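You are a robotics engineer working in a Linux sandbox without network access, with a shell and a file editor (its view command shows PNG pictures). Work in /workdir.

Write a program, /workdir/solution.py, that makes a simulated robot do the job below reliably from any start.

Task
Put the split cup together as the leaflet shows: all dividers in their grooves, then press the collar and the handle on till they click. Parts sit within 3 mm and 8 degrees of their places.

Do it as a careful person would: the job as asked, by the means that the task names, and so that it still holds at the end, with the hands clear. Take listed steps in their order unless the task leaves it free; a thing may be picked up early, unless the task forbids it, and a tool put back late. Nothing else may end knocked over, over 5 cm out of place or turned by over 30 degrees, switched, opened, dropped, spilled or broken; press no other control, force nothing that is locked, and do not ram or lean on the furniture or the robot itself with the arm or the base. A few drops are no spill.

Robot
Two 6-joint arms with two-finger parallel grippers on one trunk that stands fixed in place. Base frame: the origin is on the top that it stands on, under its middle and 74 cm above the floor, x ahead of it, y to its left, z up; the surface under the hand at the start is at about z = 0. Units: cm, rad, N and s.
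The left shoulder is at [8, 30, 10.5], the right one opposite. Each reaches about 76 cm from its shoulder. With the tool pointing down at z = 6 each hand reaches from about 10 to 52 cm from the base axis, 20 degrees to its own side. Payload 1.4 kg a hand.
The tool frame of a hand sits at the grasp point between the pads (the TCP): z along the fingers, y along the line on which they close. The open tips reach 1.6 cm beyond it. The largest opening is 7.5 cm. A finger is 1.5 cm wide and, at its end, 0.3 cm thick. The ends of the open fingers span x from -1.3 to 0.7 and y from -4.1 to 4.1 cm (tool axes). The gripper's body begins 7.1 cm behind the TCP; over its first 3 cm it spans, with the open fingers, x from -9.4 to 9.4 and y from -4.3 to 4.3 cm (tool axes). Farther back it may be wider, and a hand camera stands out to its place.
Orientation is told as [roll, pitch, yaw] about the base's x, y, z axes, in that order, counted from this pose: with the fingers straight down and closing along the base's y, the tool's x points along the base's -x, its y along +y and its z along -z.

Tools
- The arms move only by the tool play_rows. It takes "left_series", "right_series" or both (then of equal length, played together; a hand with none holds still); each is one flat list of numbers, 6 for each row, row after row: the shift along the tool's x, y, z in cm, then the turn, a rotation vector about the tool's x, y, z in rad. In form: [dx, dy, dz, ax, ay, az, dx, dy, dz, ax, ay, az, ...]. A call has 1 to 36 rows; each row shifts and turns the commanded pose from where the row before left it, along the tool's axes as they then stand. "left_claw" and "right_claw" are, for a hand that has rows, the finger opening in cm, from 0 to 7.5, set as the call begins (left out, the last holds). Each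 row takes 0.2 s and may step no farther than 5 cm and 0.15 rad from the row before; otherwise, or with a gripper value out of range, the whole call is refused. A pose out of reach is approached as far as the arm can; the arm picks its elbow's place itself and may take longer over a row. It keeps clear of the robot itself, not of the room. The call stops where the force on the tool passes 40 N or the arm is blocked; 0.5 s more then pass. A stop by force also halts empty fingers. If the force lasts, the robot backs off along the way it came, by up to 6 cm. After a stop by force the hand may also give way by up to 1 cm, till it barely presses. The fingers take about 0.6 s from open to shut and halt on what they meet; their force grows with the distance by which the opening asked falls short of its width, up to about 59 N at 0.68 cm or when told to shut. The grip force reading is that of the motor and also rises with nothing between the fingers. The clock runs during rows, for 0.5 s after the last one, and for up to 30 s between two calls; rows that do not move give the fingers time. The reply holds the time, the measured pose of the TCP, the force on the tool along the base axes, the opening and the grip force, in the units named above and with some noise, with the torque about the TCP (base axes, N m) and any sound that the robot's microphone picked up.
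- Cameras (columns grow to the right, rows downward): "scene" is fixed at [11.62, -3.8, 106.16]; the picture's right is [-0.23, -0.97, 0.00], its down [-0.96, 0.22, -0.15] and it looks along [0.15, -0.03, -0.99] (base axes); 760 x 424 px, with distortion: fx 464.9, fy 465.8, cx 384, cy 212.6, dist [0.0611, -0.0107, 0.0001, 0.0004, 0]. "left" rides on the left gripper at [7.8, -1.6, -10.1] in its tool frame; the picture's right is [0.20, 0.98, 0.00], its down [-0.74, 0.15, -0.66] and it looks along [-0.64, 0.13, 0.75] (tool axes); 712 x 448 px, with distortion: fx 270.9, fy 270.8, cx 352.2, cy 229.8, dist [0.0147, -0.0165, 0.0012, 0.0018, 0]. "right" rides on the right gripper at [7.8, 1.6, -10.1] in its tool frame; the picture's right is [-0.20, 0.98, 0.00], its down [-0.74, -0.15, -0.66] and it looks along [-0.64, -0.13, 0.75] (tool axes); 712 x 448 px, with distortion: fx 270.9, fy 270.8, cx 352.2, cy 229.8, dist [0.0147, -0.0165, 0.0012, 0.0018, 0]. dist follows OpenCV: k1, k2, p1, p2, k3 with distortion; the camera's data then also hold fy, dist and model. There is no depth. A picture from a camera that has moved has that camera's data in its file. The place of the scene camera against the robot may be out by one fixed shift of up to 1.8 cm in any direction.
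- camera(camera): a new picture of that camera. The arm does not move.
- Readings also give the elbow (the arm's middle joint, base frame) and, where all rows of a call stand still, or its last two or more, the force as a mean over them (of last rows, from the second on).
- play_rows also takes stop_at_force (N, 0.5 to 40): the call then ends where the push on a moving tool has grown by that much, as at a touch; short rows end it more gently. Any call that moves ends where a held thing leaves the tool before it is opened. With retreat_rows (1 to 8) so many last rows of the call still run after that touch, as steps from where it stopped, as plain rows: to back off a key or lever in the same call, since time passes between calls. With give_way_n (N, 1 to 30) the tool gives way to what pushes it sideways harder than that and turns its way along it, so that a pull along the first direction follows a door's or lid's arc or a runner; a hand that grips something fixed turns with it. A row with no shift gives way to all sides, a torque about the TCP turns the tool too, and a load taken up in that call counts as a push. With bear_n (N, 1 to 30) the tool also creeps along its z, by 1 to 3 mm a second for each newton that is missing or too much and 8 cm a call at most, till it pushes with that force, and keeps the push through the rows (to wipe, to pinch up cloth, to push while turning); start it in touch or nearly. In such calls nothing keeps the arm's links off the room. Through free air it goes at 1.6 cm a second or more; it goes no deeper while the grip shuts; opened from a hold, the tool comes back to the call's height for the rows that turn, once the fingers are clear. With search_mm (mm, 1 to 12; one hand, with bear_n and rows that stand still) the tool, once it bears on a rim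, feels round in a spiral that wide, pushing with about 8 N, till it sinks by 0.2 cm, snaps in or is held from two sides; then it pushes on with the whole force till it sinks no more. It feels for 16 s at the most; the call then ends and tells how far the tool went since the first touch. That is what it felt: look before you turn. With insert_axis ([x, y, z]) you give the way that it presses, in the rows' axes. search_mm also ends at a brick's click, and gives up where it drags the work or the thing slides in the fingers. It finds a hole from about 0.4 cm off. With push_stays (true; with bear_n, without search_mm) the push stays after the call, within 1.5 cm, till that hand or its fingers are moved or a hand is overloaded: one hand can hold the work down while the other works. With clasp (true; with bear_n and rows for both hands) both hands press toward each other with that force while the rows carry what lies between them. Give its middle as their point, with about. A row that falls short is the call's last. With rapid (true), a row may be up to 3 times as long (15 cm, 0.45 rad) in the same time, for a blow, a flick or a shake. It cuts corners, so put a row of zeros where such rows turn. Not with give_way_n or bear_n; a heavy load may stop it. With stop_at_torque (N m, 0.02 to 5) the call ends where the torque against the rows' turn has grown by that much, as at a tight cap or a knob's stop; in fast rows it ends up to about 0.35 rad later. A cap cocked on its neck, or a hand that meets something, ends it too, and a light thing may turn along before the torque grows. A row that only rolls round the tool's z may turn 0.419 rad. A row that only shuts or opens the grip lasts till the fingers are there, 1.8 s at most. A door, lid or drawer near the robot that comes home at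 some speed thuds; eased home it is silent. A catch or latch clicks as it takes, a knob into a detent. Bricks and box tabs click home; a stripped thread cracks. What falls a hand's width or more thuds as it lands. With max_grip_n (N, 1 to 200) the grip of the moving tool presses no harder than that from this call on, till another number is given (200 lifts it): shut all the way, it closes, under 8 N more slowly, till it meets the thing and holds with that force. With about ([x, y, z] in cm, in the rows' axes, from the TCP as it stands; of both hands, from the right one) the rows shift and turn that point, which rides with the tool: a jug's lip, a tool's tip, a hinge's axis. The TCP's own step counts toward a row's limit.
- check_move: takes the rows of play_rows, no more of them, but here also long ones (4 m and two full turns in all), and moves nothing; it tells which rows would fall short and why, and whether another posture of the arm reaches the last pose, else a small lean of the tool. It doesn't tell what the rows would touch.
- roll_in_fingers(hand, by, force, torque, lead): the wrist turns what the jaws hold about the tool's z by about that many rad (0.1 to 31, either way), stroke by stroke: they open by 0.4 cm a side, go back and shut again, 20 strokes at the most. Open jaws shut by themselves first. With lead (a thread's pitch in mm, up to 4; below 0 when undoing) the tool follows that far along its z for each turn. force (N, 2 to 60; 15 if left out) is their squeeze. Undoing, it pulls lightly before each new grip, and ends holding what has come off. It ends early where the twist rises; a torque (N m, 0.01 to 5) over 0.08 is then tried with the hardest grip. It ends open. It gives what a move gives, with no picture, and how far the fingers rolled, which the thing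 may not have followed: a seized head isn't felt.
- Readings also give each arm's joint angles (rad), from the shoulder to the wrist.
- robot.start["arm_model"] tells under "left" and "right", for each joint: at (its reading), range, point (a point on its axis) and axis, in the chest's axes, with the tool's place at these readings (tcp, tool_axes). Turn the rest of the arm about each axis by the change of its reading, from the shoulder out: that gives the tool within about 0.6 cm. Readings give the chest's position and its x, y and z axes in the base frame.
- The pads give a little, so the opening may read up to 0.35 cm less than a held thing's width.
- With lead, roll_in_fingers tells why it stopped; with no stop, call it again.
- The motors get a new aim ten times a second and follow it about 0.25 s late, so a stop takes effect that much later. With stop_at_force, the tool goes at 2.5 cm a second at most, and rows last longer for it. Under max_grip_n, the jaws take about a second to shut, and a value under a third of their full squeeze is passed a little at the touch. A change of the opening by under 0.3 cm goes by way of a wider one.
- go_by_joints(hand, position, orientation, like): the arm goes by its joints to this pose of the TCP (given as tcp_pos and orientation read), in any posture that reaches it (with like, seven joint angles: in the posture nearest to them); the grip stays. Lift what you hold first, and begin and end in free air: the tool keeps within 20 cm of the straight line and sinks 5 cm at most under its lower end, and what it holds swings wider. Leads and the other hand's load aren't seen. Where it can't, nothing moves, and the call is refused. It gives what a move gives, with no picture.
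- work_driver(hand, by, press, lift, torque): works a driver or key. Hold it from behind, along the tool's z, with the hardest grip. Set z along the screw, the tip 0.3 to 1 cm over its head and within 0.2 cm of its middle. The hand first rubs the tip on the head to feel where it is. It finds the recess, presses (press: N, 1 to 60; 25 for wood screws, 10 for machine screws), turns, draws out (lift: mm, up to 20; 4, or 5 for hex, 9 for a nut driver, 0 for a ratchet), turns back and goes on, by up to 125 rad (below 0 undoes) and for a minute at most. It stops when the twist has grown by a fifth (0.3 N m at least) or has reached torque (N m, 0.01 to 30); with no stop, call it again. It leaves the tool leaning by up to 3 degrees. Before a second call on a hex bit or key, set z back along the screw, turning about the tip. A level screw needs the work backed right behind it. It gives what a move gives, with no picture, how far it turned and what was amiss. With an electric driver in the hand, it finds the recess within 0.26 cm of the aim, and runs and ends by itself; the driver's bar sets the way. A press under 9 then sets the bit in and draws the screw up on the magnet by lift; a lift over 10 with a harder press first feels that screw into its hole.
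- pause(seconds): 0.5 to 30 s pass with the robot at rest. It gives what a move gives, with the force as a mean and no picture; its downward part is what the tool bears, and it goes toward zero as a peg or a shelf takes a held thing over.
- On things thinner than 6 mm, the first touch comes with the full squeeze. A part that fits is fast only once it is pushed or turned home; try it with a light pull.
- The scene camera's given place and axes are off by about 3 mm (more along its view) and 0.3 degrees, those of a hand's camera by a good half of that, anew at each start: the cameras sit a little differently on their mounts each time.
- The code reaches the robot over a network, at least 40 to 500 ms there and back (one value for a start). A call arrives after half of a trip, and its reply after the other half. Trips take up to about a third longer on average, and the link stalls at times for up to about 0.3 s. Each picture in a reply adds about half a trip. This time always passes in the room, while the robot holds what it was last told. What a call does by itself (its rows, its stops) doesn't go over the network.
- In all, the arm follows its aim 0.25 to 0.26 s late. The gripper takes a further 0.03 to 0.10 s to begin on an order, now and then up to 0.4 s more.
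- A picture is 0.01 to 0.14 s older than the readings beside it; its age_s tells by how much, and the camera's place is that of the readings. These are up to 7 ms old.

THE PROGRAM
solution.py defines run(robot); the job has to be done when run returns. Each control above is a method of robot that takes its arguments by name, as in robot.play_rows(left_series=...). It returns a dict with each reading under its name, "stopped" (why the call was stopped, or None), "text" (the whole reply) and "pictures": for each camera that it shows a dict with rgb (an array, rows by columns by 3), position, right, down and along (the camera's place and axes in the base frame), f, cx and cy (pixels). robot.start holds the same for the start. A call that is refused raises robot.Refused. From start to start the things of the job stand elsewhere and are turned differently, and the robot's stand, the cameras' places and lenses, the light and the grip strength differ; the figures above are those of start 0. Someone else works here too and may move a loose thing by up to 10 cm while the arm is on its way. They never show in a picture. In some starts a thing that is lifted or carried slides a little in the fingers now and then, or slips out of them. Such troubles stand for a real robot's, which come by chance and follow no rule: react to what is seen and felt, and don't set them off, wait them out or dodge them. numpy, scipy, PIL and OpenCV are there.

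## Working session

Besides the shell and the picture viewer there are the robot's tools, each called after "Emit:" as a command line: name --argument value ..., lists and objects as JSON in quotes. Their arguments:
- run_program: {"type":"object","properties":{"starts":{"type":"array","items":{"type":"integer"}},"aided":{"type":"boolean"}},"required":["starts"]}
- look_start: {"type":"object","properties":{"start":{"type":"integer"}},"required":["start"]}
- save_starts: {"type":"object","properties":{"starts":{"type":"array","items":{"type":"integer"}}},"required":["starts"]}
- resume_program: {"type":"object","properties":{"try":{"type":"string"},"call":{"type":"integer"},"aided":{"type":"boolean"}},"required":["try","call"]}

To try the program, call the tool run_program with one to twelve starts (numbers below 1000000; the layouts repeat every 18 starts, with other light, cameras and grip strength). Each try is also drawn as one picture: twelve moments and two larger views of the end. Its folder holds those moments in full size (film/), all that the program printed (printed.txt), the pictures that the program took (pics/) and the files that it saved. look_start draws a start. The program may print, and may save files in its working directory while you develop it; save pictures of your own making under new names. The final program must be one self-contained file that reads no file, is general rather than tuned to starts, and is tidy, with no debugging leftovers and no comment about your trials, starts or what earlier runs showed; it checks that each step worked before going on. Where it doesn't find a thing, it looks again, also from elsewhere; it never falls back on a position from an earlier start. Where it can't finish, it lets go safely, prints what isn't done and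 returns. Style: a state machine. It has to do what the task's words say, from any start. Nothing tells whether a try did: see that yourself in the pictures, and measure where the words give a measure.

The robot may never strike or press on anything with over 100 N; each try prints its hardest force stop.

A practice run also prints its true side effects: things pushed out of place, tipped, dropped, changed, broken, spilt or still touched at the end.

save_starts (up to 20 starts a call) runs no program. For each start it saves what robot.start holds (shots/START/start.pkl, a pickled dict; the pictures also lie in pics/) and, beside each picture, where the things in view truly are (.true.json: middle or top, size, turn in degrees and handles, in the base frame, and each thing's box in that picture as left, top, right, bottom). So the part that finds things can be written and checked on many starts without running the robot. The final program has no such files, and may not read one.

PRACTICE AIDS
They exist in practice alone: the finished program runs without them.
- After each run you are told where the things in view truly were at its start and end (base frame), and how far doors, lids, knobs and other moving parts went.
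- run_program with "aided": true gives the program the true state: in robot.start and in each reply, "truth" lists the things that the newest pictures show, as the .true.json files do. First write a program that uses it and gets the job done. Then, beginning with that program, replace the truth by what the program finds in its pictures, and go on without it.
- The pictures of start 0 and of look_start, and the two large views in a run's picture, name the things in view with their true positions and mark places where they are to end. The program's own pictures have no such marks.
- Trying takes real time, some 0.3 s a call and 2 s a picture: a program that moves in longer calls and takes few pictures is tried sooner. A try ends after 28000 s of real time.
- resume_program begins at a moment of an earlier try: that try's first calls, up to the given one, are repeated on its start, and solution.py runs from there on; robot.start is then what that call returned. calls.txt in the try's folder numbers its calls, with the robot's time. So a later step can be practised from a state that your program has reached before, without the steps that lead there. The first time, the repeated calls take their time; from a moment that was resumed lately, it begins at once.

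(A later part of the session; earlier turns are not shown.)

```bash
cd /workdir; cat src/c_kit.py; cat dev/replay.py
```

```text
# ---------------------------------------------------------------- the kit
# The cup's frame: origin under its middle, x toward the lug. The board's frame is that of the nest.

HERE = np.eye(4)
BOARD_TOP = 1.8
GROOVE_PITCH = 1.675


def walls(a, b, thickness, corner, height):
    cut, x, y = 0.293 * corner, a - thickness, b - thickness
    end = prism([(x, -y), (a - cut, cut - b), (a, corner - b), (a, b - corner), (a - cut, b - cut), (x, y)], 2, 0, height)
    side = prism([(-x, y), (cut - a, b - cut), (corner - a, b), (a - corner, b), (a - cut, b - cut), (x, y)], 2, 0, height)
    return [end, mirrored(end, 0), side, mirrored(side, 1)]


def cup_pieces():
    pieces = walls(4.3, 4.5, 0.31, 0.45, 7.0) + [box(-3.99, 3.99, -4.19, 4.19, 0, 0.4)]
    for k in range(-2, 3):
        a, b = (k - 0.5) * GROOVE_PITCH + 0.183, (k + 0.5) * GROOVE_PITCH - 0.183
        rib = prism([(a, 0.4), (b, 0.4), (b, 6.45), (b - 0.05, 6.55), (a + 0.05, 6.55), (a, 6.45)], 0, 3.6, 3.99)
        pieces += [rib, mirrored(rib, 0)]
    cheek = box(5.0, 6.0, 0.5, 0.89, 2.18, 5.0)
    return pieces + [box(4.3, 5.0, -0.89, 0.89, 2.18, 5.0), box(6.0, 6.39, -0.89, 0.89, 2.18, 5.0), cheek, mirrored(cheek, 1)]


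def divider_pieces(height):
    """Origin in the middle of the lower edge, x along it."""
    body = [(3.62, 0), (3.92, 0.3), (3.92, 6.3), (3.82, 6.4)]
    tab = [(1.56, 6.4), (1.56, height - 0.25), (1.31, height)]
    return [prism(half + [(-x, z) for x, z in half], 1, -0.14, 0.14) for half in (body, tab)]


def collar_pieces():
    """Origin in the middle of the skirt's lower rim, the spout toward -x."""
    sided = [box(-4.36, 4.36, 4.0, 4.55, 1.0, 1.4),
             prism([(-7.25, 1.39), (-4.42, 4.36), (-4.28, 4.22), (-7.11, 1.25)], 2, 1.4, 1.68),
             prism([(-4.42, 4.36), (-3.55, 4.64), (-3.55, 4.44), (-4.28, 4.22)], 2, 1.4, 1.68)]
    spout = prism([(-4.56, 4.26), (-7.31, 1.31), (-7.31, -1.31), (-4.56, -4.26)], 2, 1.22, 1.4)
    ends = [box(3.51, 4.36, -4.0, 4.0, 1.0, 1.4), box(-4.36, -3.47, -4.0, 4.0, 1.0, 1.4), spout]
    return walls(4.66, 4.85, 0.3, 0.7, 1.4) + ends + sided + [mirrored(piece, 1) for piece in sided]


def handle_pieces():
    """Origin at the root of the peg, which points along -z; x toward the bar."""
    return [box(-0.56, 4.38, -0.78, 0.78, 0, 1.29), box(3.1, 4.38, -0.78, 0.78, -4.23, 0),
            box(-0.5, 0.5, -0.5, 0.5, -2.18, 0)]


@dataclass
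class Grip:
    """The tool's pose in a part's frame, the width it grips and the opening it comes with."""
    tool: np.ndarray
    width: float
    opening: float
    cost: float
    number: int = field(default_factory=count().__next__)


def pinches(point, closing, approach, depth, width, opening, tilts=(0, 15, 30, -15), best=0, cost=0.0):
    """Grips about one point, with the camera on either side. The fingertips pass the point by `depth`.

    A positive tilt (degrees) lowers the camera's side of the hand.
    """
    grips = []
    for y in (np.array(closing), -np.array(closing)):
        for tilt in tilts:
            t = radians(tilt)
            R = np.c_[np.cross(y, approach), y, approach] @ ry(-t)
            tip = np.array(point) + R[:, 2] * (depth - 0.65 * abs(np.sin(t))) / np.cos(t)
            grips.append(Grip(pose(tip - R @ [0.25, 0, 1.6], R), width, opening, cost + abs(tilt - best) / 60))
    return grips


@dataclass
class Kind:
    """A sort of part.

    `rests` are the ways it can lie (the first `usual` of them when laid out by hand),
    `seating` the grips that can put it in and `carrying` the others.
    Its `lead` point meets the cup `entry` above the seat, and must then be aligned within `tolerance`
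    (a twist); `wiggle` is how much it may be swung along x and y to find its way in.
    `pressing` are the ways to press it till it clicks. `twin` is a turn that leaves it looking the same.
    `depth_doubt` is the share by which one picture may misjudge its distance.
    """
    solid: Solid
    rests: list
    seating: list = field(default_factory=list)
    carrying: list = field(default_factory=list)
    pressing: list = field(default_factory=list)
    lead: tuple = (0, 0, 0)
    entry: float = 0.0
    tolerance: tuple = ()
    wiggle: tuple = ()
    twin: np.ndarray = None
    usual: int = 1
    depth_doubt: float = 0.004

    def resting(self, R, x, y, level):
        """The pose, turned by R, with its middle over (x, y) and its lowest point at this level."""
        corners = self.solid.corners @ R.T
        return pose(np.r_[[x, y] - (R @ self.solid.middle)[:2], level - corners[:, 2].min()], R)

    def alike(self, A, B, shift, turn):
        """Whether two poses come to the same, within this shift of the middle and this turn."""
        middle = pose(self.solid.middle)
        offs = [twist_between(T @ middle, B @ middle) for T in ([A] if self.twin is None else [A, A @ self.twin])]
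        return any(norm(off[:3]) < shift and norm(off[3:]) < turn for off in offs)

    def settled(self, T, level):
        """The resting pose at this level that is nearest to T."""
        ups = [rest[2] for rest in self.rests]
        ups += [up @ self.twin[:3, :3] for up in ups if self.twin is not None]
        up = max(ups, key=lambda up: up @ T[2, :3])
        return self.resting(T[:3, :3] @ rot(np.cross(up, T[2, :3])), *apply(T, self.solid.middle)[:2], level)

    def turned(self, T, angle):
        """The pose, turned about the vertical through its middle."""
        middle = pose(apply(T, self.solid.middle))
        return middle @ pose(R=rz(angle)) @ inv(middle) @ T


X, Y, Z = np.eye(3)


def divider_kind(height, shade):
    seating = [grip for z in (8.0, 9.0) if z < height - 0.5
               for grip in pinches((0, 0, z), Y, -Z, 0.9, 0.28, 2.6, (15, 20, 25, 30, 35, 40, 45), best=30)]
    carrying = [grip for side in (Y, -Y) for x in (2.8, -2.8) for grip in pinches((x, 0, 3.2), Z, side, 0.1, 6.4, 7.5)]
    carrying += [grip for side in (Y, -Y) for grip in pinches((0, 0, 7.4), X, side, 0.1, 3.12, 5.0, cost=0.3)]
    carrying += [grip for side in (X, -X) for grip in pinches(3.1 * side + 3.2 * Z, Y, -side, 0.7, 0.28, 2.6)]
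    carrying += pinches((0, 0, 0.8), Y, Z, 0.7, 0.28, 2.6)
    return Kind(Solid(divider_pieces(height), shade), [rx(pi / 2), rx(0)], seating, carrying, entry=6.15,
                tolerance=(0.12, 0.06, 0.15, 0.025, 0.025, 0.015), wiggle=(0.0, 0.5), twin=pose(R=rz(pi)))


def collar_kind():
    tilts = (0, 10, 20, 30, -10)
    seating = [grip for y in (4.4, -4.4) for x in (0, 1.5, -1.5)
               for grip in pinches((x, y, 1.0), Y, -Z, 0.65, 0.87, 2.4, tilts, best=15, cost=abs(x) / 6)]
    carrying = pinches((4.05, 0, 1.0), X, -Z, 0.7, 1.16, 2.8, tilts)
    carrying += [grip for y in (4.7, -4.7) for grip in pinches((0, y, 0.4), Y, Z, 0.55, 0.3, 2.4)]
    pressing = pinches((0, 0, 1.4), X, -Z, -0.1, 7.5, 7.5, (0, 10, 20, 30, -10, -20))
    return Kind(Solid(collar_pieces(), "dark", True), [rx(0), rx(pi) @ ry(-0.03)], seating, carrying, pressing,
                entry=1.0, tolerance=(0.08, 0.08, 0.15, 0.02, 0.02, 0.015), wiggle=(0.4, 0.4))


def handle_kind():
    seating = pinches((2.0, 0, 0.65), Y, -Z, 0.7, 1.6, 3.4, (0, 10, 20, 30, 40), best=20)
    carrying, tilts = [], (0, 10, 20, 30, -10, -20, -30)
    for side in (Y, -Y):
        carrying += pinches((3.74, 0, -3.25), X, side, 0.55, 1.35, 3.0, tilts)
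        carrying += pinches((1.91, 0, 0.5), X, side, 0.55, 4.96, 7.0, cost=0.2)
        carrying += pinches((0, 0, -0.45), Z, side, 0.55, 3.47, 5.4, cost=0.4)
        carrying += pinches((3.74, 0, -1.47), Z, side, 0.55, 5.52, 7.3, cost=0.4)
    pressing = [grip for closing in (X, Y) for grip in pinches((0.3, 0, 1.29), closing, -Z, -0.1, 0, 0, tilts)]
    rests = [rx(pi / 2), rx(-pi / 2), ry(-0.53), rx(pi), ry(pi / 2)]
    return Kind(Solid(handle_pieces(), "dark", True, 0.2, 0.3), rests, seating, carrying, pressing, lead=(0, 0, -2.18),
                entry=2.15, tolerance=(0.07, 0.07, 0.15, 0.03, 0.03, 0.03), wiggle=(0.4, 0.4), usual=3, depth_doubt=0.02)


CUP = Kind(Solid(cup_pieces(), "light", True), [rx(0)])
TALL, SHORT = divider_kind(10.8, "teal"), divider_kind(9.0, "pink")
COLLAR, HANDLE = collar_kind(), handle_kind()

# In the leaflet's order: name, kind, seat in the cup, and the holder on the board that it may stand in.
STEPS = [
    ("first tall divider", TALL, pose((0, 0.5 * GROOVE_PITCH, 0.4)), pose((-14, -3, 0))),
    ("second tall divider", TALL, pose((0, -0.5 * GROOVE_PITCH, 0.4)), pose((-26, 4, 0))),
    ("first short divider", SHORT, pose((0, 1.5 * GROOVE_PITCH, 0.4)), pose((-14, 4, 0))),
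    ("second short divider", SHORT, pose((0, -1.5 * GROOVE_PITCH, 0.4)), pose((-26, -3, 0))),
    ("collar", COLLAR, pose((0, 0, 6.0)), None),
    ("handle", HANDLE, pose((5.5, 0, 5.05)), None),
]
HOLDERS = [holder for *_, holder in STEPS if holder is not None]

NEST = Solid(walls(5.2, 5.4, 0.8, 0.1, 0.8), step=0.6)
HOLDER = Solid([box(-2.9, 2.9, 0.2, 1.0, 0, 1.5), box(-2.9, 2.9, -1.0, -0.2, 0, 1.5)], step=0.6)
FITTINGS = [(NEST, HERE), (Solid([box(-1.1, 1.1, -1.1, 1.1, 0, 5.0)], step=0.6), pose((16, 11.5, 0)))]
FITTINGS += [(HOLDER, holder) for holder in HOLDERS]
BOARD = Solid([box(-36, 36, -10, 22, -BOARD_TOP, 0)], step=200)
TABLE = Solid([box(-5, 90, -90, 90, -5, 0)], step=200)
UNSURVEYED = Solid([box(16, 90, -55, 55, 0, 14), box(52, 90, -40, 30, 14, 28)], step=200)
LEAFLET = Solid([prism([(23.5, -2), (36.5, 25), (45, 25), (45, -2)], 0, -27, 27)], step=3)
POLE = Solid([box(-3, 8.5, -6, 6, 0, 11), box(-20, 7, -6, 6, 11, 60)], step=3)


import sys,pickle,os,time; sys.path.insert(0,'/workdir/dev'); from build import source
import cv2
class End(BaseException): pass
class Replay:
    class Refused(Exception): pass
    def __init__(s,d,stop=10**9):
        s.start,s.log=pickle.load(open(d+'/calls.pkl','rb')); s.i=0; s.stop=stop
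        s.start=s.dec(s.start)
    def dec(s,r):
        r=dict(r)
        if r.get('pictures'): r['pictures']={c:dict(p,rgb=cv2.imdecode(p['png'],1)) for c,p in r['pictures'].items()}
        return r
    def __getattr__(s,name):
        def call(**k):
            if s.i>=min(len(s.log),s.stop): raise End('end')
            n,a,r=s.log[s.i]
            if n!=name or a.get('camera')!=k.get('camera') or (('left_series' in a)!=('left_series' in k)): raise End(f'diverged at {s.i}: {n} {list(a)} vs {name} {list(k)}')
            s.i+=1; return s.dec(r)
        return call
def replay(d,stop=10**9,current=False,verbose=False):
    """gives (globals, job) after replaying; with the run's own code unless current"""
    d=os.path.abspath(d); G={'__name__':'builtins'}; exec(compile(source() if current else open(d+'/solution.py').read(),'sol','exec'),G)
    os.makedirs('/tmp/w',exist_ok=True); os.chdir('/tmp/w'); os.system('rm -rf fits log.txt'); G['_D'].save=False; G['_D'].verbose=verbose
    job=G['Job'](G['DBG_Robot'](Replay(d,stop)))
    try: job.run(job.survey)
    except End as e: print('replay:',e)
    G['_D'].verbose=True
    return G,job
def from_snap(d,call,state='',stop=10**9,current=False,verbose=False,hook=None,run=True):
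    import glob
    d=os.path.abspath(d); G={'__name__':'builtins'}; exec(compile(source() if current else open(d+'/solution.py').read(),'sol','exec'),G)
    os.makedirs('/tmp/w',exist_ok=True); os.chdir('/tmp/w'); os.system('rm -rf fits log.txt'); G['_D'].save=False; G['_D'].verbose=verbose
    if hook: hook(G)
    R=Replay(d,stop); f=sorted(glob.glob(f'{d}/snaps/{call:04d}_{state}*.pkl'))[-1]
    first=int(open(d+'/log.txt').readline()[1:].split()[0]); R.i=call-first; R.stop=stop-first
    job,st=G['DBG_restore'](G['DBG_Robot'](R),open(f,'rb').read())
    if current:
        for a in job.cell.arms:
            if not hasattr(a,'mean_mount'): a.mean_mount=a.mount; a.pictures=0
    if run:
        try: job.run(st)
        except End as e: print('replay:',e)
    G['_D'].verbose=True
    return G,job
```

```bash
cd /workdir; cat src/h_job.py
```

```text
# ---------------------------------------------------------------- the job

MOST_SETBACKS = 9
NUDGED = (spread(0.03, 0.005), spread(0.5, 0.1))
WIGGLES = (0, 0, 1, 0, 1.3, 1, 0, 1.3)
CLOSE_VIEWS = ((0.7, 0.55), (-0.7, 0.55), (0, 0.2))
OVERVIEWS = (("right", (32, -8, 3), (0.4, 0.45, -0.8)), ("right", (33, -26, 2), (0.5, 0.0, -0.85)),
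             ("left", (34, 8, 3), (0.0, -0.6, -0.8)), ("right", (42, -12, 2), (0.5, 0.4, -0.8)),
             ("left", (33, 24, 2), (0.5, 0.0, -0.85)), ("right", (24, -38, 2), (0.1, -0.5, -0.85)))


class Job:
    """The state machine. Each state does one step, checks it, and gives the next state."""

    def __init__(self, robot):
        self.robot, self.cell = robot, Cell(robot)
        self.part = self.plan = self.arm = None
        self.shunned = []
        self.setbacks = self.tries = self.presses = self.clicks = 0

    def run(self, state):
        while state:
            DBG("STATE", state.__name__, self.part and self.part.name)  #DBG
            DBG_snap(self, state)  #DBG
            try:
                state = state()
            except (Trouble, self.robot.Refused) as trouble:
                DBG("TROUBLE", trouble)  #DBG
                print(f"{state.__name__}: {trouble}")
                self.setbacks += 1
                if state in (self.give_up, self.finish):
                    state = self.finish if state == self.give_up else self.report
                else:
                    state = self.recover if self.setbacks <= MOST_SETBACKS else self.give_up

    # -- finding the cup and the parts

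    def _overviews(self):
        """Takes one picture after another of the places where the work can be."""
        cell = self.cell
        for side, target, wish in OVERVIEWS:
            arm = getattr(cell, side)
            cell.park(cell.other(arm))
            if cell.watch(arm, target, [wish], 27):
                yield arm.picture()

    def survey(self):
        cell = self.cell
        for arm in cell.arms:
            cell.park(arm)
        for view in self._overviews():
            finds = [find for find in cell.search(cell.cup, view) if find.merit > 0.5]
            if any(self._lay_out(view, find.pose @ pose(R=rz(turn))) for find in finds for turn in (0, pi)):
                if self._calibrate(view.eye) and self._calibrate(cell.other(view.eye)):
                    return self.choose
            for thing in (*cell.parts, cell.cup, cell.board):
                thing.forget()
        raise Trouble("the cup is not to be seen")

    def _lay_out(self, view, T):
        """Supposes that the cup stands at this pose; True if the dividers are then seen in their holders."""
        cell = self.cell
        cell.lay(cell.cup, T, 3.0, 0.15)
        standing = [part for part in cell.parts if part.holder is not None]
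        for part in standing:
            part.put(cell.board, part.holder, spread([0.15, 0.05, 0.03], [0.02, 0.005, 0.015]))
        return cell.sight(cell.cup, view) and sum(cell.sight(part, view) for part in standing) >= 2

    def _calibrate(self, arm):
        """Looks at the cup from several sides, which tells the errors of the arm's readings."""
        cell, toward = self.cell, -np.sign(arm.shoulder[1])
        cell.park(cell.other(arm))
        seen = 0
        for wish, distance in (((0.1, 0.6 * toward, -0.8), 27), ((0.65, 0.3 * toward, -0.7), 22), ((-0.2, 0.6 * toward, -0.75), 22)):
            if cell.watch(arm, apply(cell.cup.pose, (0, 0, 5)), [wish], distance, subject=[cell.cup], margin=4.0):
                seen += cell.cup in cell.look(arm, cell.cup, *cell.parts)
        return seen >= 2

    def choose(self):
        cell = self.cell
        closed = any(part.kind is COLLAR for part in cell.seated)
        left = [part for part in cell.parts if part not in cell.seated and (part.kind.pressing or not closed)]
        if not left:
            return self.finish
        self.part, self.shunned, self.setbacks, self.presses, self.clicks = left[0], [], 0, 0, cell.clicks
        return self.make_plan if self.part.known and cell.seated else self.find

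    def _close_views(self, place, distance):
        """Takes one picture after another of this place, each from a new side. The place may be changed between them."""
        cell, standpoints = self.cell, []
        for arm, (side, slant) in product(sorted(cell.arms, key=lambda arm: norm(place - arm.shoulder)), CLOSE_VIEWS):
            wish = rz(side) @ (slant * unit((place - arm.shoulder) * [1, 1, 0]) - 0.8 * Z)
            cell.park(cell.other(arm))
            if cell.watch(arm, place, [wish], distance, size=2.5):
                standpoints.append(arm.camera().pose[:3, 3])
                if all(norm(standpoints[-1] - earlier) > 2.5 for earlier in standpoints[:-1]):
                    view = arm.picture()
                    cell.sight(cell.cup, view)
                    yield view

    def _look_closely(self, part, place):
        """Searches for a part that rests near this place; True if two views agree on it."""
        cell, place, good, misses = self.cell, np.r_[place[:2], BOARD_TOP + 1], [], 0
        for view in self._close_views(place, 19):
            find = next(iter(cell.search(part, view, place)), None)
            if find and find.merit > GOOD_FIT:
                if any(find.merit + other.merit > 0.95 and part.kind.alike(find.pose, other.pose, 2.0, 0.3) for other in good):
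                    cell.lay(part, find.pose)
                    if cell.sight(part, view):
                        return True
                    part.forget()
                good.append(find)
            else:
                misses += 1
            if misses > 1 + bool(good):
                break
            if find:
                place[:] = find.place
        return False

    def _look_all_round(self, part, place):
        """Searches for a part that may lie any way near this place, also on or in the cup; True if it is found."""
        cell = self.cell
        rim = apply(cell.cup.pose, CUP.solid.high * Z)
        place = np.r_[place[:2], rim[2] + 1 if norm((place - rim)[:2]) < 5 else BOARD_TOP + 2]
        views = [standpoint.keep(view) for standpoint, view in zip(cell.standpoints, self._close_views(place, 22))]
        return len(views) >= 2 and cell.trace(part, views, place)

    def _hunt(self, part):
        """Looks for a part where it was last, then in one picture after another; True if it is found."""
        cell, tried = self.cell, []
        look, apart = (self._look_all_round, 6) if part.astray else (self._look_closely, 3)

        def pictures():
            for arm in cell.arms:
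                cell.park(arm)
            yield cell.scene.picture()
            yield from self._overviews()

        if part.last_place is not None and look(part, part.last_place):
            return True
        for view in pictures():
            cell.sight(cell.cup, view)
            for find in cell.search(part, view)[:2]:
                if all(norm(find.place - other.place) > apart or find.merit > other.merit + 0.08 for other in tried):
                    if look(part, find.place):
                        return True
                    tried.append(find)
        return False

    def find(self):
        """Finds the part, and the other loose ones, which may be in the way."""
        for part in self.cell.parts:
            if not part.known and not self._hunt(part) and part is self.part:
                part.lose(astray=True)
                raise Trouble(f"the {part.name} is not to be seen")
        DBG([(part.name, apply(part.pose, part.kind.solid.middle)) for part in self.cell.parts[4:] if part.known])  #DBG
        return self._verdict() or self.make_plan

    def make_plan(self):
        held = self.part.parent in self.cell.arms
        planners = (Planner(self.cell, self.part, self.shunned, room) for room in (JOINT_ROOM, JOINT_ROOM / 2))
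        self.plan = next(filter(None, (each.plan_from_hand(self.arm) if held else each.plan() for each in planners)), None)
        DBG_plan(self.plan)  #DBG
        if self.plan is None and held:
            return self.put_aside
        if self.plan is None:
            self.part.lose(astray=self.setbacks > 0)
            raise Trouble(f"no grip takes the {self.part.name} to its seat")
        return self._carry_on() if held else self.pick

    def _carry_on(self):
        if self.plan.spot is not None:
            return self.set_down
        return self.bring if self.plan.meeting is None else self.hand_over

    # -- gripping and letting go

    def _need_room(self, arm, T):
        if not self.cell.has_room(arm, T):
            raise Trouble(f"the {arm.name} hand has no room where it should go")

    def _go(self, arm, T, step=1.5):
        self._need_room(arm, T)
        if not arm.go(T, step):
            raise Trouble(f"the {arm.name} hand was stopped")

    def _settle(self, arm, goal, within=0.12):
        """Brings the tool to a pose as nearly as its joints allow."""
        for _ in range(4):
            self._go(arm, goal)
            miss = twist_between(arm.pose, goal)
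            if norm(miss[:3]) < within and norm(miss[3:]) < 0.02:
                break

    def _sink(self, arm, *depths):
        """Moves the aim straight down through these depths, also in touch; False if the arm is stopped."""
        return arm.steer([np.r_[-depth * arm.pose[2, :3], 0, 0, 0] for depth in depths])

    def _see_lying(self, view):
        """Measures a part that lies still, but may have been pushed a little."""
        cell, part = self.cell, self.part
        cell.sight(cell.cup, view)
        slacks = [cell.lying(part, part.pose, shift, turn, lean) for shift, turn, lean in ((0.03, 0.005, 0.003), (0.6, 0.12, 0.03))]
        return cell.sight(part, view, slacks=slacks)

    def _approach(self, arm, grip, way, distances):
        """Closes in on the part along `way`, with a look before each step; it stays off while the part surprises."""
        cell, part = self.cell, self.part
        step = 0
        for _ in range(len(distances) + 4):
            expected = inv(arm.pose) @ part.pose @ grip.tool
            if part.parent in cell.arms:
                self._see_load(arm)
            elif not self._see_lying(arm.picture()):
                part.lose()
                raise Trouble(f"the {part.name} is no longer where it was")
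            T = part.pose @ grip.tool
            if step and norm(T[:3, 3] - (arm.pose @ expected)[:3, 3]) > 0.6:
                step -= 1
            self._need_room(arm, T)
            self._settle(arm, shifted(T, -distances[step] * way))
            step += 1
            if step == len(distances):
                return
        raise Trouble(f"the {part.name} does not keep still")

    def _grasp(self, arm, grip):
        """Shuts the fingers, which draw the part between them into line."""
        part = self.part
        off = twist_between(arm.pose, part.pose @ grip.tool) * [1, 0, 1, 0, 1, 0]
        arm.set_fingers(0)
        DBG_arm(arm, "grasped", off)  #DBG
        if not arm.grips(grip):
            self.shunned.append(grip.number)
            arm.set_fingers(grip.opening)
            raise Trouble(f"the fingers did not shut on the {part.name} as they should")
        cov = carry_spread(spread([0.15, 0.08, 0.15], [0.02, 0.04, 0.02]), grip.tool, HERE)
        part.put(arm, nudge(HERE, off) @ inv(grip.tool), cov)
        arm.load, arm.grip, self.arm = part, grip, arm

    def _holding(self, *helpers):
        """Measures how the part sits in the fingers, where it may have slid; False if it is not seen there."""
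        cell, part, arm = self.cell, self.part, self.arm
        slides = [carry_spread(spread([slide, 0.01, slide], [0.004, turn, 0.004]), arm.grip.tool, HERE)
                  for slide, turn in ((0.03, 0.006), (0.35, 0.1), (0.7, 0.35))]
        views = [eye.picture() for eye in (arm, *helpers)]
        for view in views:
            cell.sight(cell.cup, view)
        return cell.sight(part, *views, slacks=slides) and arm.grips(arm.grip)

    def _see_load(self, *helpers):
        if not self._holding(*helpers):
            raise Trouble(f"the {self.part.name} is not in the hand as it should be")

    def _let_go(self, parent):
        """Eases the push, opens the fingers a little and lifts them clear."""
        arm, part, T = self.arm, self.part, self.part.pose
        if arm.lag[2] < -0.5:
            self._sink(arm, arm.lag[2] + 0.3, arm.lag[2] + 0.3)
        arm.set_fingers(min(7.5, arm.grip.width + 0.6))
        part.put(parent, inv(parent.pose) @ T, spread(0.2, 0.03))
        arm.load = None
        arm.go(shifted(arm.pose, 3.5 * Z))

    def _above(self, hold):
        """Brings the open hand over its grip on the part."""
        arm, T = hold.arm, self.part.pose @ hold.grip.tool
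        self.cell.park(self.cell.other(arm))
        self.cell.move(arm, self.cell.displaced(arm, joints_for(arm.shoulder, T), 4.5 * Z), hold.grip.opening)

    def _rise_till_clear(self, least, room):
        """How far the part must be lifted to have this room all round."""
        part = self.part
        around = self.cell.fixtures() + self.cell.things(part)
        return next((rise for rise in np.arange(least, 9.5, 0.5)
                     if gap([(part.kind.solid, shifted(part.pose, rise * Z))], around, room) >= room), 9.5)

    def pick(self):
        arm, grip = self.plan.pick.arm, self.plan.pick.grip
        self.presses = 0
        self._above(self.plan.pick)
        self._approach(arm, grip, -Z, (2.3, 0.0))
        self._grasp(arm, grip)
        self._go(arm, shifted(arm.pose, self._rise_till_clear(2.5, 0.3) * Z), 0.8)
        DBG_arm(arm, "lifted")  #DBG
        self._see_load()
        return self._carry_on()

    def _lay_down(self, spot):
        """Lowers the part, from just over this pose, onto the board and lets go."""
        self._settle(self.arm, shifted(spot @ inv(self.part.local), 0.6 * Z), 0.2)
        self._sink(self.arm, 0.3, 0.6, 0.9, 1.1, 1.1)
        DBG_arm(self.arm, "set down", twist_between(spot, self.part.pose))  #DBG
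        self._let_go(self.cell.board)

    def set_down(self):
        """Lays the part down where another grip can take it to its seat."""
        cell, arm, part, spot = self.cell, self.arm, self.part, self.plan.spot
        cell.move(arm, joints_for(arm.shoulder, shifted(spot @ self.plan.pick.grip.tool, 2.5 * Z)))
        self._see_load()
        self._lay_down(spot)
        cell.lay(part, spot, 0.4, 0.06)
        if not self._see_lying(arm.picture()):
            part.lose()
            return self.find
        return self.make_plan

    def put_aside(self):
        """Lays the part down on a free place, however it is held."""
        cell, arm, part = self.cell, self.arm, self.part
        for spot in Planner(cell, part).low_spots(arm):
            stops = cell.way(arm, joints_for(arm.shoulder, shifted(spot @ inv(part.local), 2.5 * Z)))
            if stops is not None and arm.travel(stops):
                self._lay_down(spot)
                part.lose(astray=True)
                return self.find
        raise Trouble(f"there is no place to lay the {part.name} down")

    def hand_over(self):
        cell, part, giver, taker, grip = self.cell, self.part, self.arm, self.plan.seat.arm, self.plan.seat.grip
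        cell.move(giver, joints_for(giver.shoulder, self.plan.meeting @ self.plan.pick.grip.tool))
        self._see_load()
        T = part.pose @ grip.tool
        self._need_room(taker, T)
        cell.move(taker, joints_for(taker.shoulder, T @ pose(-4 * Z)), grip.opening)
        self._approach(taker, grip, T[:3, 2], (2.5, 1.5, 0.0))
        self._grasp(taker, grip)
        giver.set_fingers(giver.grip.opening)
        giver.load = None
        self._go(giver, giver.pose @ pose(-4 * Z))
        self._see_load()
        cell.park(giver)
        return self.bring

    # -- putting a part in

    def _target(self, height):
        """The part's pose at this height over its seat."""
        like = self.plan.seat.place if self.part.parent in self.cell.arms else self.part.pose
        seat = min(self.cell.seats(self.part), key=lambda T: norm(twist_between(T, like)[3:]))
        return seat @ pose(height * Z)

    def _tool_for(self, height):
        return self._target(height) @ inv(self.part.local)

    def _miss(self, height=0.0):
        """How the part is off that pose; the shift is that of its leading point."""
        lead = pose(self.part.kind.lead)
        return twist_between(self._target(height) @ lead, self.part.pose @ lead)

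    def _watch_entry(self):
        """Has the other hand's camera watch the place where the part meets the cup."""
        cell, part, arm = self.cell, self.part, self.arm
        helper, entry = cell.other(arm), part.kind.entry
        target = apply(self._target(entry), part.kind.lead)
        avoid = arm.bodies(joints_for(arm.shoulder, self._tool_for(0)))[:5]
        sides = [cell.cup.pose[:3, :3] @ (-0.25, y, -0.5) for y in (0.8, -0.8)]
        raised = [(part.kind.solid, self._target(entry + 0.4))]
        if not (part.kind is HANDLE and cell.watch(helper, target, sides, 18, avoid=avoid + raised, size=0.6)):
            wish = (0.55, -0.5 * np.sign(helper.shoulder[1]), -0.65)
            cell.watch(helper, target, [wish], 20, subject=[cell.cup, *cell.parts], avoid=avoid)
        DBG("helper", helper.pose[:3, 3], unit(target - helper.camera().pose[:3, 3]), norm(target - helper.camera().pose[:3, 3]))  #DBG

    def bring(self):
        cell, part, arm = self.cell, self.part, self.arm
        cell.park(cell.other(arm))
        self._need_room(arm, self._tool_for(0))
        cell.move(arm, joints_for(arm.shoulder, self._tool_for(part.kind.entry + HOVER)))
        self._watch_entry()
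        self._see_load(cell.other(arm))
        DBG_miss(self, "arrived", part.kind.entry + HOVER)  #DBG
        self._line_up(part.kind.entry + 0.9, 1)
        self.tries = 0
        return self.align

    def _see_both(self):
        """Measures the part against the cup, with both hands' cameras."""
        cell = self.cell
        self._see_load(cell.other(self.arm))
        doubt = cell.belief.spread_of(cell.cup.guess().inverse() @ self.part.guess())
        if np.trace(doubt[:3, :3]) > 0.4 ** 2:
            raise Trouble("the cup is not seen where it stood")

    def _line_up(self, height, looks):
        """Steers the part to this height over its seat until the cameras find it within its tolerance."""
        arm, tolerance = self.arm, np.array(self.part.kind.tolerance)
        for _ in range(looks):
            self._need_room(arm, self._tool_for(0))
            for _ in range(4):
                self._go(arm, self._tool_for(height))
                if np.all(np.abs(self._miss(height)) < tolerance):
                    break
            self._see_both()
            DBG_miss(self, "lined", height)  #DBG
            if np.all(np.abs(self._miss(height)) < 1.3 * tolerance):
                break

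    def align(self):
        if self.tries == len(WIGGLES):
            self.shunned.append(self.arm.grip.number)
            raise Trouble(f"the {self.part.name} does not go in")
        self._line_up(self.part.kind.entry + 0.35, 3)
        return self.engage

    def _wiggle(self, size, depth):
        """Twists that swing the part's leading point from the wrist while they sink by `depth`."""
        to_tool = adjoint(inv(self.arm.pose) @ self.part.pose @ pose(self.part.kind.lead))
        k = np.arange(1, 33)[:, None]
        swings = size * np.array(self.part.kind.wiggle) * np.sin(k * [3 * pi / 16, pi / 4])
        return [to_tool @ [x, y, -depth * n / 32, -y / 22, x / 22, 0] for n, (x, y) in enumerate(swings, 1)]

    def engage(self):
        """Lowers the part lightly onto its entry, and sees whether it sinks in."""
        arm, entry, size = self.arm, self.part.kind.entry, WIGGLES[self.tries]
        self.tries += 1
        depth = self._miss(entry)[2] + 0.55
        if not (arm.steer(self._wiggle(size, depth)) if size else self._sink(arm, *np.array([1, 2, 3, 4, 4]) * depth / 4)):
            raise Trouble(f"the {arm.name} hand was stopped")
        DBG_arm(arm, "pushed", size, self._miss(entry)[:3])  #DBG
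        self.cell.cup.loosen(spread([0.03, 0.03, 0.005], 0.003))
        self._see_both()
        DBG_miss(self, "engaged", entry)  #DBG
        return self.lower if self._miss(entry)[2] < -0.17 else self.draw_back

    def draw_back(self):
        """Lifts a part that has caught on an edge."""
        rise = 0.6 - self._miss(self.part.kind.entry)[2] - min(self.arm.lag[2], 0)
        self._sink(self.arm, -rise / 2, -rise, -rise)
        self._see_load(self.cell.other(self.arm))
        return self.align

    @property
    def _clicked(self):
        return self.cell.clicks > self.clicks

    def lower(self):
        """Slides the part home; one that is to click is pushed on till it does."""
        arm, part = self.arm, self.part
        while (height := self._miss()[2]) > 1.0:
            goal = max(height - (0.8 if height > part.kind.entry - 0.6 else 2.0), 0.3)
            self._go(arm, self._tool_for(goal), 0.7)
            DBG_arm(arm, "lowered", self._miss()[:3])  #DBG
            if self._miss()[2] > (height + goal) / 2:
                DBG("blocked")  #DBG
                return self.draw_back
        depth = height + 0.4
        self._sink(arm, depth / 2, depth, depth)
        DBG_arm(arm, "home", self._miss()[:3])  #DBG
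        for _ in range(3):
            if part.kind.pressing and not self._clicked and self._miss()[2] < 0.5:
                self._sink(arm, 0.25, 0.5, 0.5, 0.5)
                DBG_arm(arm, "harder", self._miss()[:3])  #DBG
        if not self._clicked:
            self._see_load(self.cell.other(arm))
            DBG_miss(self, "home", 0)  #DBG
            if self._miss()[2] > 0.55:
                return self.draw_back
        self._let_go(self.cell.cup)
        return self.check

    def _verdict(self):
        """The next state for a part that sits right, or lacks only its click; None for any other."""
        miss = self._miss()
        aside, above, turn = norm(miss[:2]), miss[2], norm(miss[3:])
        DBG_miss(self, "checked", 0)  #DBG
        if self.part.kind.pressing:
            if self._clicked and max(aside, abs(above)) < 1.5:
                return self.accept
            return self.press if aside < 0.5 and abs(above) < 0.8 and turn < 0.2 and self.presses < 3 else None
        return self.accept if aside < 0.3 and abs(above) < 0.3 and turn < 0.12 else None

    def check(self):
        """Measures where the part has come to sit, and sees that the earlier ones are still there."""
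        cell, part = self.cell, self.part
        views = [arm.picture() for arm in cell.arms]
        for view in views:
            cell.sight(cell.cup, view)
        seen = cell.sight(part, *views, slacks=NUDGED)
        for earlier in [each for each in cell.seated if cell.is_gone(each, views)]:
            DBG("GONE", earlier.name)  #DBG
            cell.seated.remove(earlier)
            earlier.lose(astray=True)
        if state := (seen or self._clicked) and self._verdict():
            return state
        part.lose(astray=True)
        raise Trouble(f"the {part.name} does not seem to sit right")

    def accept(self):
        self.part.put(self.cell.cup, self.part.seat, spread(0.03, 0.005))
        self.cell.seated.append(self.part)
        return self.choose

    def press(self):
        """Presses on the part with the fingertips, harder and harder, till it clicks."""
        self.presses += 1
        hold = Planner(self.cell, self.part, self.shunned).pressing()
        if hold is None:
            raise Trouble(f"no hand can press the {self.part.name}")
        DBG_plan(Plan(hold, 0))  #DBG
        arm, going = hold.arm, True
        self.shunned.append(hold.grip.number)
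        self._above(hold)
        self._approach(arm, hold.grip, -Z, (1.5, 0.2))
        while going and not self._clicked and arm.lag[2] > -self.presses:
            going = self._sink(arm, 0.25, 0.5, 0.5, 0.5)
            DBG_arm(arm, "pressed", twist_between(self.part.pose @ hold.grip.tool, arm.pose)[:3])  #DBG
            going &= twist_between(self.part.pose, arm.pose @ inv(hold.grip.tool))[2] > -1.0
        push = min(arm.lag[2], 0)
        self._sink(arm, push / 2, push, push - 1.5, push - 3.0)
        return self.check

    # -- when things go wrong, and the end

    def recover(self):
        """Takes stock after a step has failed."""
        cell, part, arm = self.cell, self.part, self.arm
        if part is None:
            for thing in (*cell.parts, cell.cup, cell.board):
                thing.forget()
            return self.survey
        if self.plan:
            self.shunned += [hold.grip.number for hold in (self.plan.pick, self.plan.seat) if hold and self.setbacks > 1]
        for hand in cell.arms:
            if not hand.load and cell.clearance(hand, hand.joints, cell.obstacles(hand)) < 1.0:
                hand.go(hand.pose @ pose(-3 * Z))
        if part.parent in cell.arms:
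            arm.set_fingers(0)
            if arm.opening < 0.09:
                arm.load = None
                return self.lost
        cell.sight(cell.cup, *(hand.picture() for hand in cell.arms), slacks=(NO_SLACK, NUDGED[1]))
        if part.parent in cell.arms:
            return self.inspect
        return self.make_plan if part.known else self.find

    def lost(self):
        """The part has slipped out of the fingers."""
        self.part.lose(astray=True)
        self.arm.go(shifted(self.arm.pose, 3 * Z))
        return self.find

    def inspect(self):
        """Lifts the held part clear, and has both cameras tell how it sits in the fingers.

        After every third setback it is laid down to be found afresh.
        """
        cell, part, arm = self.cell, self.part, self.arm
        helper = cell.other(arm)
        if rise := self._rise_till_clear(0.0, 1.1):
            arm.go(shifted(arm.pose, (rise - min(arm.lag[2], 0)) * Z), 0.7)
        sides = [sign * arm.pose[:3, 1] - 0.4 * Z for sign in (1, -1)]
        cell.watch(helper, apply(part.pose, part.kind.solid.middle), sides, 20)
        return self.make_plan if self._holding(helper) and self.setbacks % 3 else self.put_aside

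    def give_up(self):
        """Lays what is still held on a free place or, failing that, lowers it where it is and lets go."""
        arm = self.arm
        try:
            if arm and arm.load:
                self.put_aside()
        finally:
            if arm and arm.load:
                height = apply(self.part.pose, self.part.kind.solid.corners)[:, 2].min() - BOARD_TOP
                while height > 0 and arm.lag[2] > -1.0 and self._sink(arm, 0.25, 0.5, 0.5):
                    height -= 0.5
                self._let_go(self.cell.board)
        return self.finish

    def finish(self):
        """Takes the hands clear of the work."""
        for arm in self.cell.arms:
            self.cell.park(arm)
        return self.report

    def report(self):
        left = [part.name for part in self.cell.parts if part not in self.cell.seated]
        print("Not done: " + ", ".join(left) if left else "The cup is put together.")


def run(robot):
    robot = DBG_Robot(robot)  #DBG
    try:  #DBG
        if SNAP:  #DBG
            job, state = DBG_restore(robot, zlib.decompress(base64.b64decode(SNAP)))  #DBG
            exec(PATCH, globals(), {"job": job})  #DBG
        else:  #DBG
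            job = Job(robot)  #DBG
            state = job.survey  #DBG
        job.run(state)  #DBG
    finally:  #DBG
        robot.dump()  #DBG
    return  #DBG
    job = Job(robot)
    job.run(job.survey)
```

```bash
cd /workdir; cat src/e_arm.py
```

```text
# ---------------------------------------------------------------- the arms' geometry

DOWN = np.diag([-1.0, 1.0, -1.0])
JOINT_LOW = np.array([-2.2, -1.536, -1.28, -3.107, -1.536, -2.059])
JOINT_HIGH = np.array([2.2, 2.059, 1.483, -0.035, 1.536, 2.059])
JOINT_ROOM = 0.07
LOW_WEIGHT = np.array([1, 1, 0.2, 1, 1, 1])  # a nearly straight elbow has little reach left
JOINT_REACH = np.array([45, 45, 40, 25, 20, 10])  # how far each joint sweeps the hand, per rad
JOINT_AXES = np.array([Z, Y, Y, Y, X, Z])
LINKS = np.array([(0, 0, 0), (2, 0, 0), (0, 0, 26.4), (24.5, 0, 6), (0, 0, -7.4), (0, 0, 0)])
FLANGE = pose((-4.4, 0, -16.63), DOWN)

FINGER_SECTIONS = [box(-0.4, 0.9, 0, 0.25, 1.55, 1.6), box(-3.3, 0.9, 0, 0.75, -1.35, -1.3),
                   box(-6.8, 0.9, 0, 2.3, -5.05, -5.0), box(-9.4, 0.9, 0, 2.3, -7.0, -6.95)]
FINGER_PIECES = [np.vstack(pair) for pair in zip(FINGER_SECTIONS, FINGER_SECTIONS[1:])]
FINGERS = [Solid(FINGER_PIECES, step=0.6), Solid([mirrored(piece, 1) for piece in FINGER_PIECES], step=0.6)]
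PALM = Solid([box(-9.4, 1.2, -5, 5, -10, -6.2), box(-7.6, -1.2, -3.2, 3.2, -19, -10)], step=1.0)
CAMERA_BODY = Solid([box(5.8, 9.8, -2, 2, -12.5, -8.6), box(-1.2, 7, -1, 1, -13.5, -11)], step=1.0)
LIMBS = {1: Solid([box(-3.8, 3.8, -4, 4, -5, 29)], step=3),
         2: Solid([box(-3.5, 6, -4, 4, -3, 9.5), box(6, 27.5, -3.2, 3.2, 3, 9)], step=2),
         3: Solid([box(-3.5, 3.5, -3.5, 3.5, -10.5, 3)], step=2)}


def tool_axes(heading, tilt, roll=0.0):
    """The fingers lean by `tilt` from straight down toward `heading`."""
    return rz(heading) @ ry(-tilt) @ rz(roll) @ DOWN


def link_frames(shoulder, q):
    """The frame after each joint and, last, the tool's."""
    frames = [pose(shoulder)]
    for link, axis, angle in zip(LINKS, JOINT_AXES, q):
        frames.append(frames[-1] @ pose(link, rot(axis * angle)))
    return frames[1:] + [frames[-1] @ FLANGE]


def joints_for(shoulder, T):
    """Joint angles for one tool pose or a stack of them; the elbow is straight for what is too far."""
    wrist = T[..., :3, 3] - 4.4 * T[..., :3, 0] - 16.63 * T[..., :3, 2] - shoulder
    pan = np.arctan2(wrist[..., 1], wrist[..., 0])
    M = T[..., :3, :3] @ DOWN
    c, s = np.cos(pan)[..., None], np.sin(pan)[..., None]
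    ahead, aside = c * M[..., 0, :] + s * M[..., 1, :], c * M[..., 1, :] - s * M[..., 0, :]
    pitch = np.arctan2(ahead[..., 2], M[..., 2, 2])
    r = np.hypot(wrist[..., 0], wrist[..., 1]) - 2 + 7.4 * np.sin(pitch)
    h = wrist[..., 2] + 7.4 * np.cos(pitch)
    upper, fore, span = 26.4, np.hypot(24.5, 6), np.hypot(r, h)
    span = np.clip(span, 3, upper + fore - 1e-3)
    lift = np.arctan2(r, h) - np.arccos((upper ** 2 + span ** 2 - fore ** 2) / (2 * upper * span))
    bend = pi - np.arccos((upper ** 2 + fore ** 2 - span ** 2) / (2 * upper * fore)) - np.arctan2(24.5, 6)
    return np.stack([pan, lift, bend, pitch - lift - bend, -np.arcsin(np.clip(aside[..., 2], -1, 1)),
                     np.arctan2(aside[..., 0], aside[..., 1])], axis=-1)


def joint_room(q):
    """How far the joints are from their nearest limit."""
    return np.minimum((q - JOINT_LOW) * LOW_WEIGHT, JOINT_HIGH - q).min(-1)


def within_limits(q, room):
    return np.clip(q, JOINT_LOW + room / LOW_WEIGHT, JOINT_HIGH - room)


def gravity_loads(frames):
    """The torque, in N m, that the arm's weight puts on each joint."""
    weights = [(1, (0, 0, 13), 13.7), (2, (12, 0, 5), 8.8), (2, (24.5, 0, 6), 4.9), (6, (-4, 0, -14), 12.8)]
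    loads = np.zeros(6)
    for link, centre, weight in weights:
        for j in range(1, min(link, 4) + 1):
            lever, axis = apply(frames[link], centre) - frames[j][:3, 3], frames[j][:3, :3] @ JOINT_AXES[j]
            loads[j] += weight * (lever[0] * axis[1] - lever[1] * axis[0]) / 100
    return loads


# ---------------------------------------------------------------- estimation

class Guess:
    """A pose together with its dependence on the belief's unknowns (as twists along its own axes)."""

    def __init__(self, T, jacobian):
        self.pose, self.jacobian = T, jacobian

    def __matmul__(self, other):
        return Guess(self.pose @ other.pose, adjoint(inv(other.pose)) @ self.jacobian + other.jacobian)

    def inverse(self):
        return Guess(inv(self.pose), -adjoint(self.pose) @ self.jacobian)


class Belief:
    """A Kalman filter over the arms' errors and the things' poses, in slots of six numbers."""

    SIZE = 132

    def __init__(self):
        self.mean, self.cov, self.used = np.zeros(self.SIZE), np.zeros((self.SIZE, self.SIZE)), 0

    def new_slot(self, deviations):
        slot = slice(self.used, self.used + 6)
        self.used += 6
        self.reset(slot, np.diag(np.square(np.broadcast_to(deviations, 6))))
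        return slot

    def reset(self, slot, cov):
        self.mean[slot] = self.cov[slot] = self.cov[:, slot] = 0
        self.cov[slot, slot] = cov

    def copy(self, guess, slot):
        """Lets the slot stand for the guess, as it is now."""
        shared = guess.jacobian @ self.cov
        self.mean[slot], self.cov[slot], self.cov[:, slot] = 0, shared, shared.T
        self.cov[slot, slot] = shared @ guess.jacobian.T

    def save(self):
        return self.mean.copy(), self.cov.copy()

    def restore(self, saved):
        self.mean[:], self.cov[:] = saved

    def fade(self, slot, keep, added):
        self.mean[slot] *= keep
        self.cov[slot] *= keep
        self.cov[:, slot] *= keep
        self.cov[slot, slot] += added

    def guess(self, anchor, slot):
        return Guess(nudge(anchor, self.mean[slot]), np.eye(self.SIZE)[slot])

    def spread_of(self, guess):
        return guess.jacobian @ self.cov @ guess.jacobian.T

    def absorb(self, guess, prior_cov, fit):
        """Takes in a fit that was made with this guess and covariance as its prior."""
        gain = self.cov @ guess.jacobian.T @ inv(prior_cov)
        self.mean += gain @ twist_between(guess.pose, fit.pose)
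        self.cov -= gain @ (prior_cov - fit.cov) @ gain.T
        self.cov = (self.cov + self.cov.T) / 2


class Thing:
    """Something with a pose relative to its parent: the board, the cup, a hand or (None) the base.

    A thing that is `astray` may lie any way up, off the board, or lean on something.
    """

    def __init__(self, belief, name, kind=None, seat=None, holder=None):
        self.belief, self.name, self.kind, self.seat, self.holder = belief, name, kind, seat, holder
        self.slot = belief.new_slot(1.0)
        self.parent = self.anchor = self.last_place = None
        self.astray = False

    def put(self, parent, local, cov):
        self.parent, self.anchor = parent, local
        self.belief.reset(self.slot, cov)

    def forget(self):
        self.parent = self.anchor = None

    def lose(self, astray=False):
        """Forgets the pose, but not the place at which to begin the search."""
        if self.known:
            self.last_place = apply(self.pose, self.kind.solid.middle)
        self.astray |= astray
        self.forget()

    def loosen(self, cov):
        self.belief.fade(self.slot, 1.0, cov)

    @property
    def known(self):
        return self.anchor is not None

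    @property
    def local(self):
        return nudge(self.anchor, self.belief.mean[self.slot])

    def guess(self):
        own = self.belief.guess(self.anchor, self.slot)
        return self.parent.guess() @ own if self.parent else own

    @property
    def pose(self):
        return self.parent.pose @ self.local if self.parent else self.local


# ---------------------------------------------------------------- one arm

class Arm:
    """Joint angles and poses are true ones, as far as known, unless they are called `read` or `aim`."""

    DRIFT = 0.008

    def __init__(self, robot, side, belief):
        self.robot, self.name, self.belief = robot, side, belief
        self.shoulder = np.array([6, 30 if side == "left" else -30, 10.5])
        self.offsets, self.sag = belief.new_slot(0.04), belief.new_slot([0, 0.004, 0.006, 0.015, 0.015, 0])
        self.drift = belief.new_slot(self.DRIFT)
        self.mount_slot = belief.new_slot([0.18] * 3 + [0.005] * 3)
        self.reply, self.load, self.grip, self.clicks = robot.start, None, None, 0
        self.opening = self.reply[side + "_opening"]
        self.aim = self._read_pose()
        self.read = joints_for(self.shoulder, self.aim)
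        self.mount = self.mean_mount = inv(self.aim) @ View(robot.start["pictures"][side], self).frame
        self.pictures = 0

    def _read_pose(self):
        roll, pitch, yaw = self.reply[self.name + "_orientation"]
        return pose(self.reply[self.name + "_tcp_pos"], rz(yaw) @ ry(pitch) @ rx(roll) @ DOWN)

    def _note(self, T):
        """Takes a new reading; what was learnt about the place just left fades with the way gone."""
        q = joints_for(self.shoulder, T)
        way = np.abs(q - self.read)
        keep = np.exp(-norm(way) / 1.5)
        play = 0.0015 ** 2 * np.minimum(way / 0.02, 1)
        self.belief.fade(self.drift, keep, np.diag((1 - keep ** 2) * self.DRIFT ** 2 + play))
        self.read = q

    def _error_map(self, q):
        rows = np.zeros((6, Belief.SIZE))
        rows[:, self.offsets] = rows[:, self.drift] = np.eye(6)
        rows[:, self.sag] = np.diag(gravity_loads(link_frames(self.shoulder, q)) - [0, 6, 4, 0, 0, 0])
        return rows

    def error(self, q):
        return self._error_map(q) @ self.belief.mean

    @property
    def joints(self):
        return self.read + self.error(self.read)

    def tool_at(self, q):
        return link_frames(self.shoulder, q)[-1]

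    @property
    def pose(self):
        return self.tool_at(self.joints)

    def guess(self):
        *frames, tool = link_frames(self.shoulder, self.joints)
        columns = [adjoint(inv(tool) @ frame)[:, 3:] @ axis for frame, axis in zip(frames, JOINT_AXES)]
        return Guess(tool, np.array(columns).T @ self._error_map(self.read))

    def camera(self):
        return self.guess() @ self.belief.guess(self.mount, self.mount_slot)

    def room(self, T):
        """The joints' room to their limits at one tool pose or a stack of them."""
        return joint_room(joints_for(self.shoulder, T) - self.belief.mean[self.offsets])

    def hand(self, T, opening):
        return [(FINGERS[0], T @ pose((0, opening / 2, 0))), (FINGERS[1], T @ pose((0, -opening / 2, 0))),
                (PALM, T), (CAMERA_BODY, T @ pose((0, self.mount[1, 3], 0)))]

    def bodies(self, q=None, opening=None):
        """The hand, the wrist, the forearm and the upper arm."""
        frames = link_frames(self.shoulder, self.joints if q is None else q)
        hand = self.hand(frames[-1], self.opening if opening is None else opening)
        return hand + [(LIMBS[k], frames[k]) for k in (3, 2, 1)]

    def _listen(self, reply):
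        heard = [line for line in reply["text"].splitlines() if line.startswith("heard")]
        self.clicks += any("snap" in line or "click" in line for line in heard)
        return reply

    def picture(self):
        view = View(self._listen(self.robot.camera(camera=self.name))["pictures"][self.name], self)
        self.pictures += 1
        self.mean_mount = blend(self.mean_mount, inv(self.tool_at(self.read)) @ view.frame, 1 / self.pictures)
        self._note(view.frame @ inv(self.mean_mount))
        hand = self.hand(inv(nudge(self.mount, self.belief.mean[self.mount_slot])), self.opening)
        view.blockers = [(solid, T, 0.3) for solid, T in hand[:3]]
        return view

    def _reachable(self, aim):
        q = joints_for(self.shoulder, aim)
        return aim if joint_room(q) > 0.015 else self.tool_at(within_limits(q, 0.015))

    def _play(self, aims, claw=None):
        """Plays read poses as rows. Gives False if the arm was stopped or fell short."""
        options = {} if claw is None else {self.name + "_claw": float(claw)}
        for first in range(0, len(aims), 36):
            chunk = aims[first:first + 36]
            rows = [twist_between(a, b) for a, b in zip([self.aim] + chunk, chunk)]
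            self.reply = self._listen(self.robot.play_rows(**{self.name + "_series": np.ravel(rows).tolist()}, **options))
            self.aim, self.opening = chunk[-1], self.reply[self.name + "_opening"]
            self._note(self._read_pose())
            DBG_reply(self)  #DBG
            if self.reply["stopped"] or "out of reach" in self.reply["text"]:
                self.aim = self._read_pose()
                return False
        return True

    def _to_aim(self, q):
        return self.tool_at(within_limits(q - self.error(q), 0.02))

    def _rows(self, corners, step):
        """Fills in aims between read poses, evenly in the joints."""
        aims = []
        for A, B in zip(corners, corners[1:]):
            a, b = joints_for(self.shoulder, A), joints_for(self.shoulder, B)
            count = 1
            while True:
                leg = [self.tool_at(a + (b - a) * k / count) for k in range(count + 1)]
                strides = np.array([twist_between(u, v) for u, v in zip(leg, leg[1:])])
                worst = max(norm(strides[:, :3], axis=1).max() / step, norm(strides[:, 3:], axis=1).max() / 0.13)
                if worst <= 1:
                    break
                count = int(count * worst) + 1
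            aims += leg[1:] + [B]
        return aims

    def travel(self, stops, claw=None, step=3.5):
        """Goes through free air by these joint angles. The servo's present lag is carried along."""
        self.aim = self.tool_at(self.read)
        corners = [self._reachable(self.aim)] + [self._to_aim(q) for q in stops]
        return self._play(corners[:1] + self._rows(corners, step), claw)

    def go(self, T, step=1.5):
        """A short, straight move of the tool through free air."""
        start = self.pose
        count = int(norm(T[:3, 3] - start[:3, 3]) / step) + 1
        stops = [joints_for(self.shoulder, blend(start, T, (k + 1) / count)) for k in range(count)]
        self.aim = self.tool_at(self.read)
        aims = [self._to_aim(q) for q in stops]
        return self._play(self._fill(aims + aims[-1:]))

    def _fill(self, aims):
        filled, aims = [], [self._reachable(aim) for aim in [self.aim] + aims]
        for a, b in zip(aims, aims[1:]):
            twist = twist_between(a, b)
            count = int(max(norm(twist[:3]) / 3, norm(twist[3:]) / 0.1)) + 1
            filled += [blend(a, b, (k + 1) / count) for k in range(count)]
        return filled if aims[0] is self.aim else aims[:1] + filled

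    def steer(self, twists):
        """Moves the aim on from where it is, also in touch: each twist, in the tool's axes, counts from here."""
        return self._play(self._fill([nudge(self.aim, twist) for twist in twists]))

    def set_fingers(self, opening):
        return self._play(self._fill([self.aim] * 4), opening)

    def grips(self, grip):
        """Whether the shut fingers stand as far apart as that grip's width."""
        return max(0.09, grip.width - 0.6) < self.opening < grip.width + 0.4

    @property
    def lag(self):
        """How far the aim lies beyond the reading, in the base's axes."""
        return self.aim[:3, 3] - self.tool_at(self.read)[:3, 3]
```

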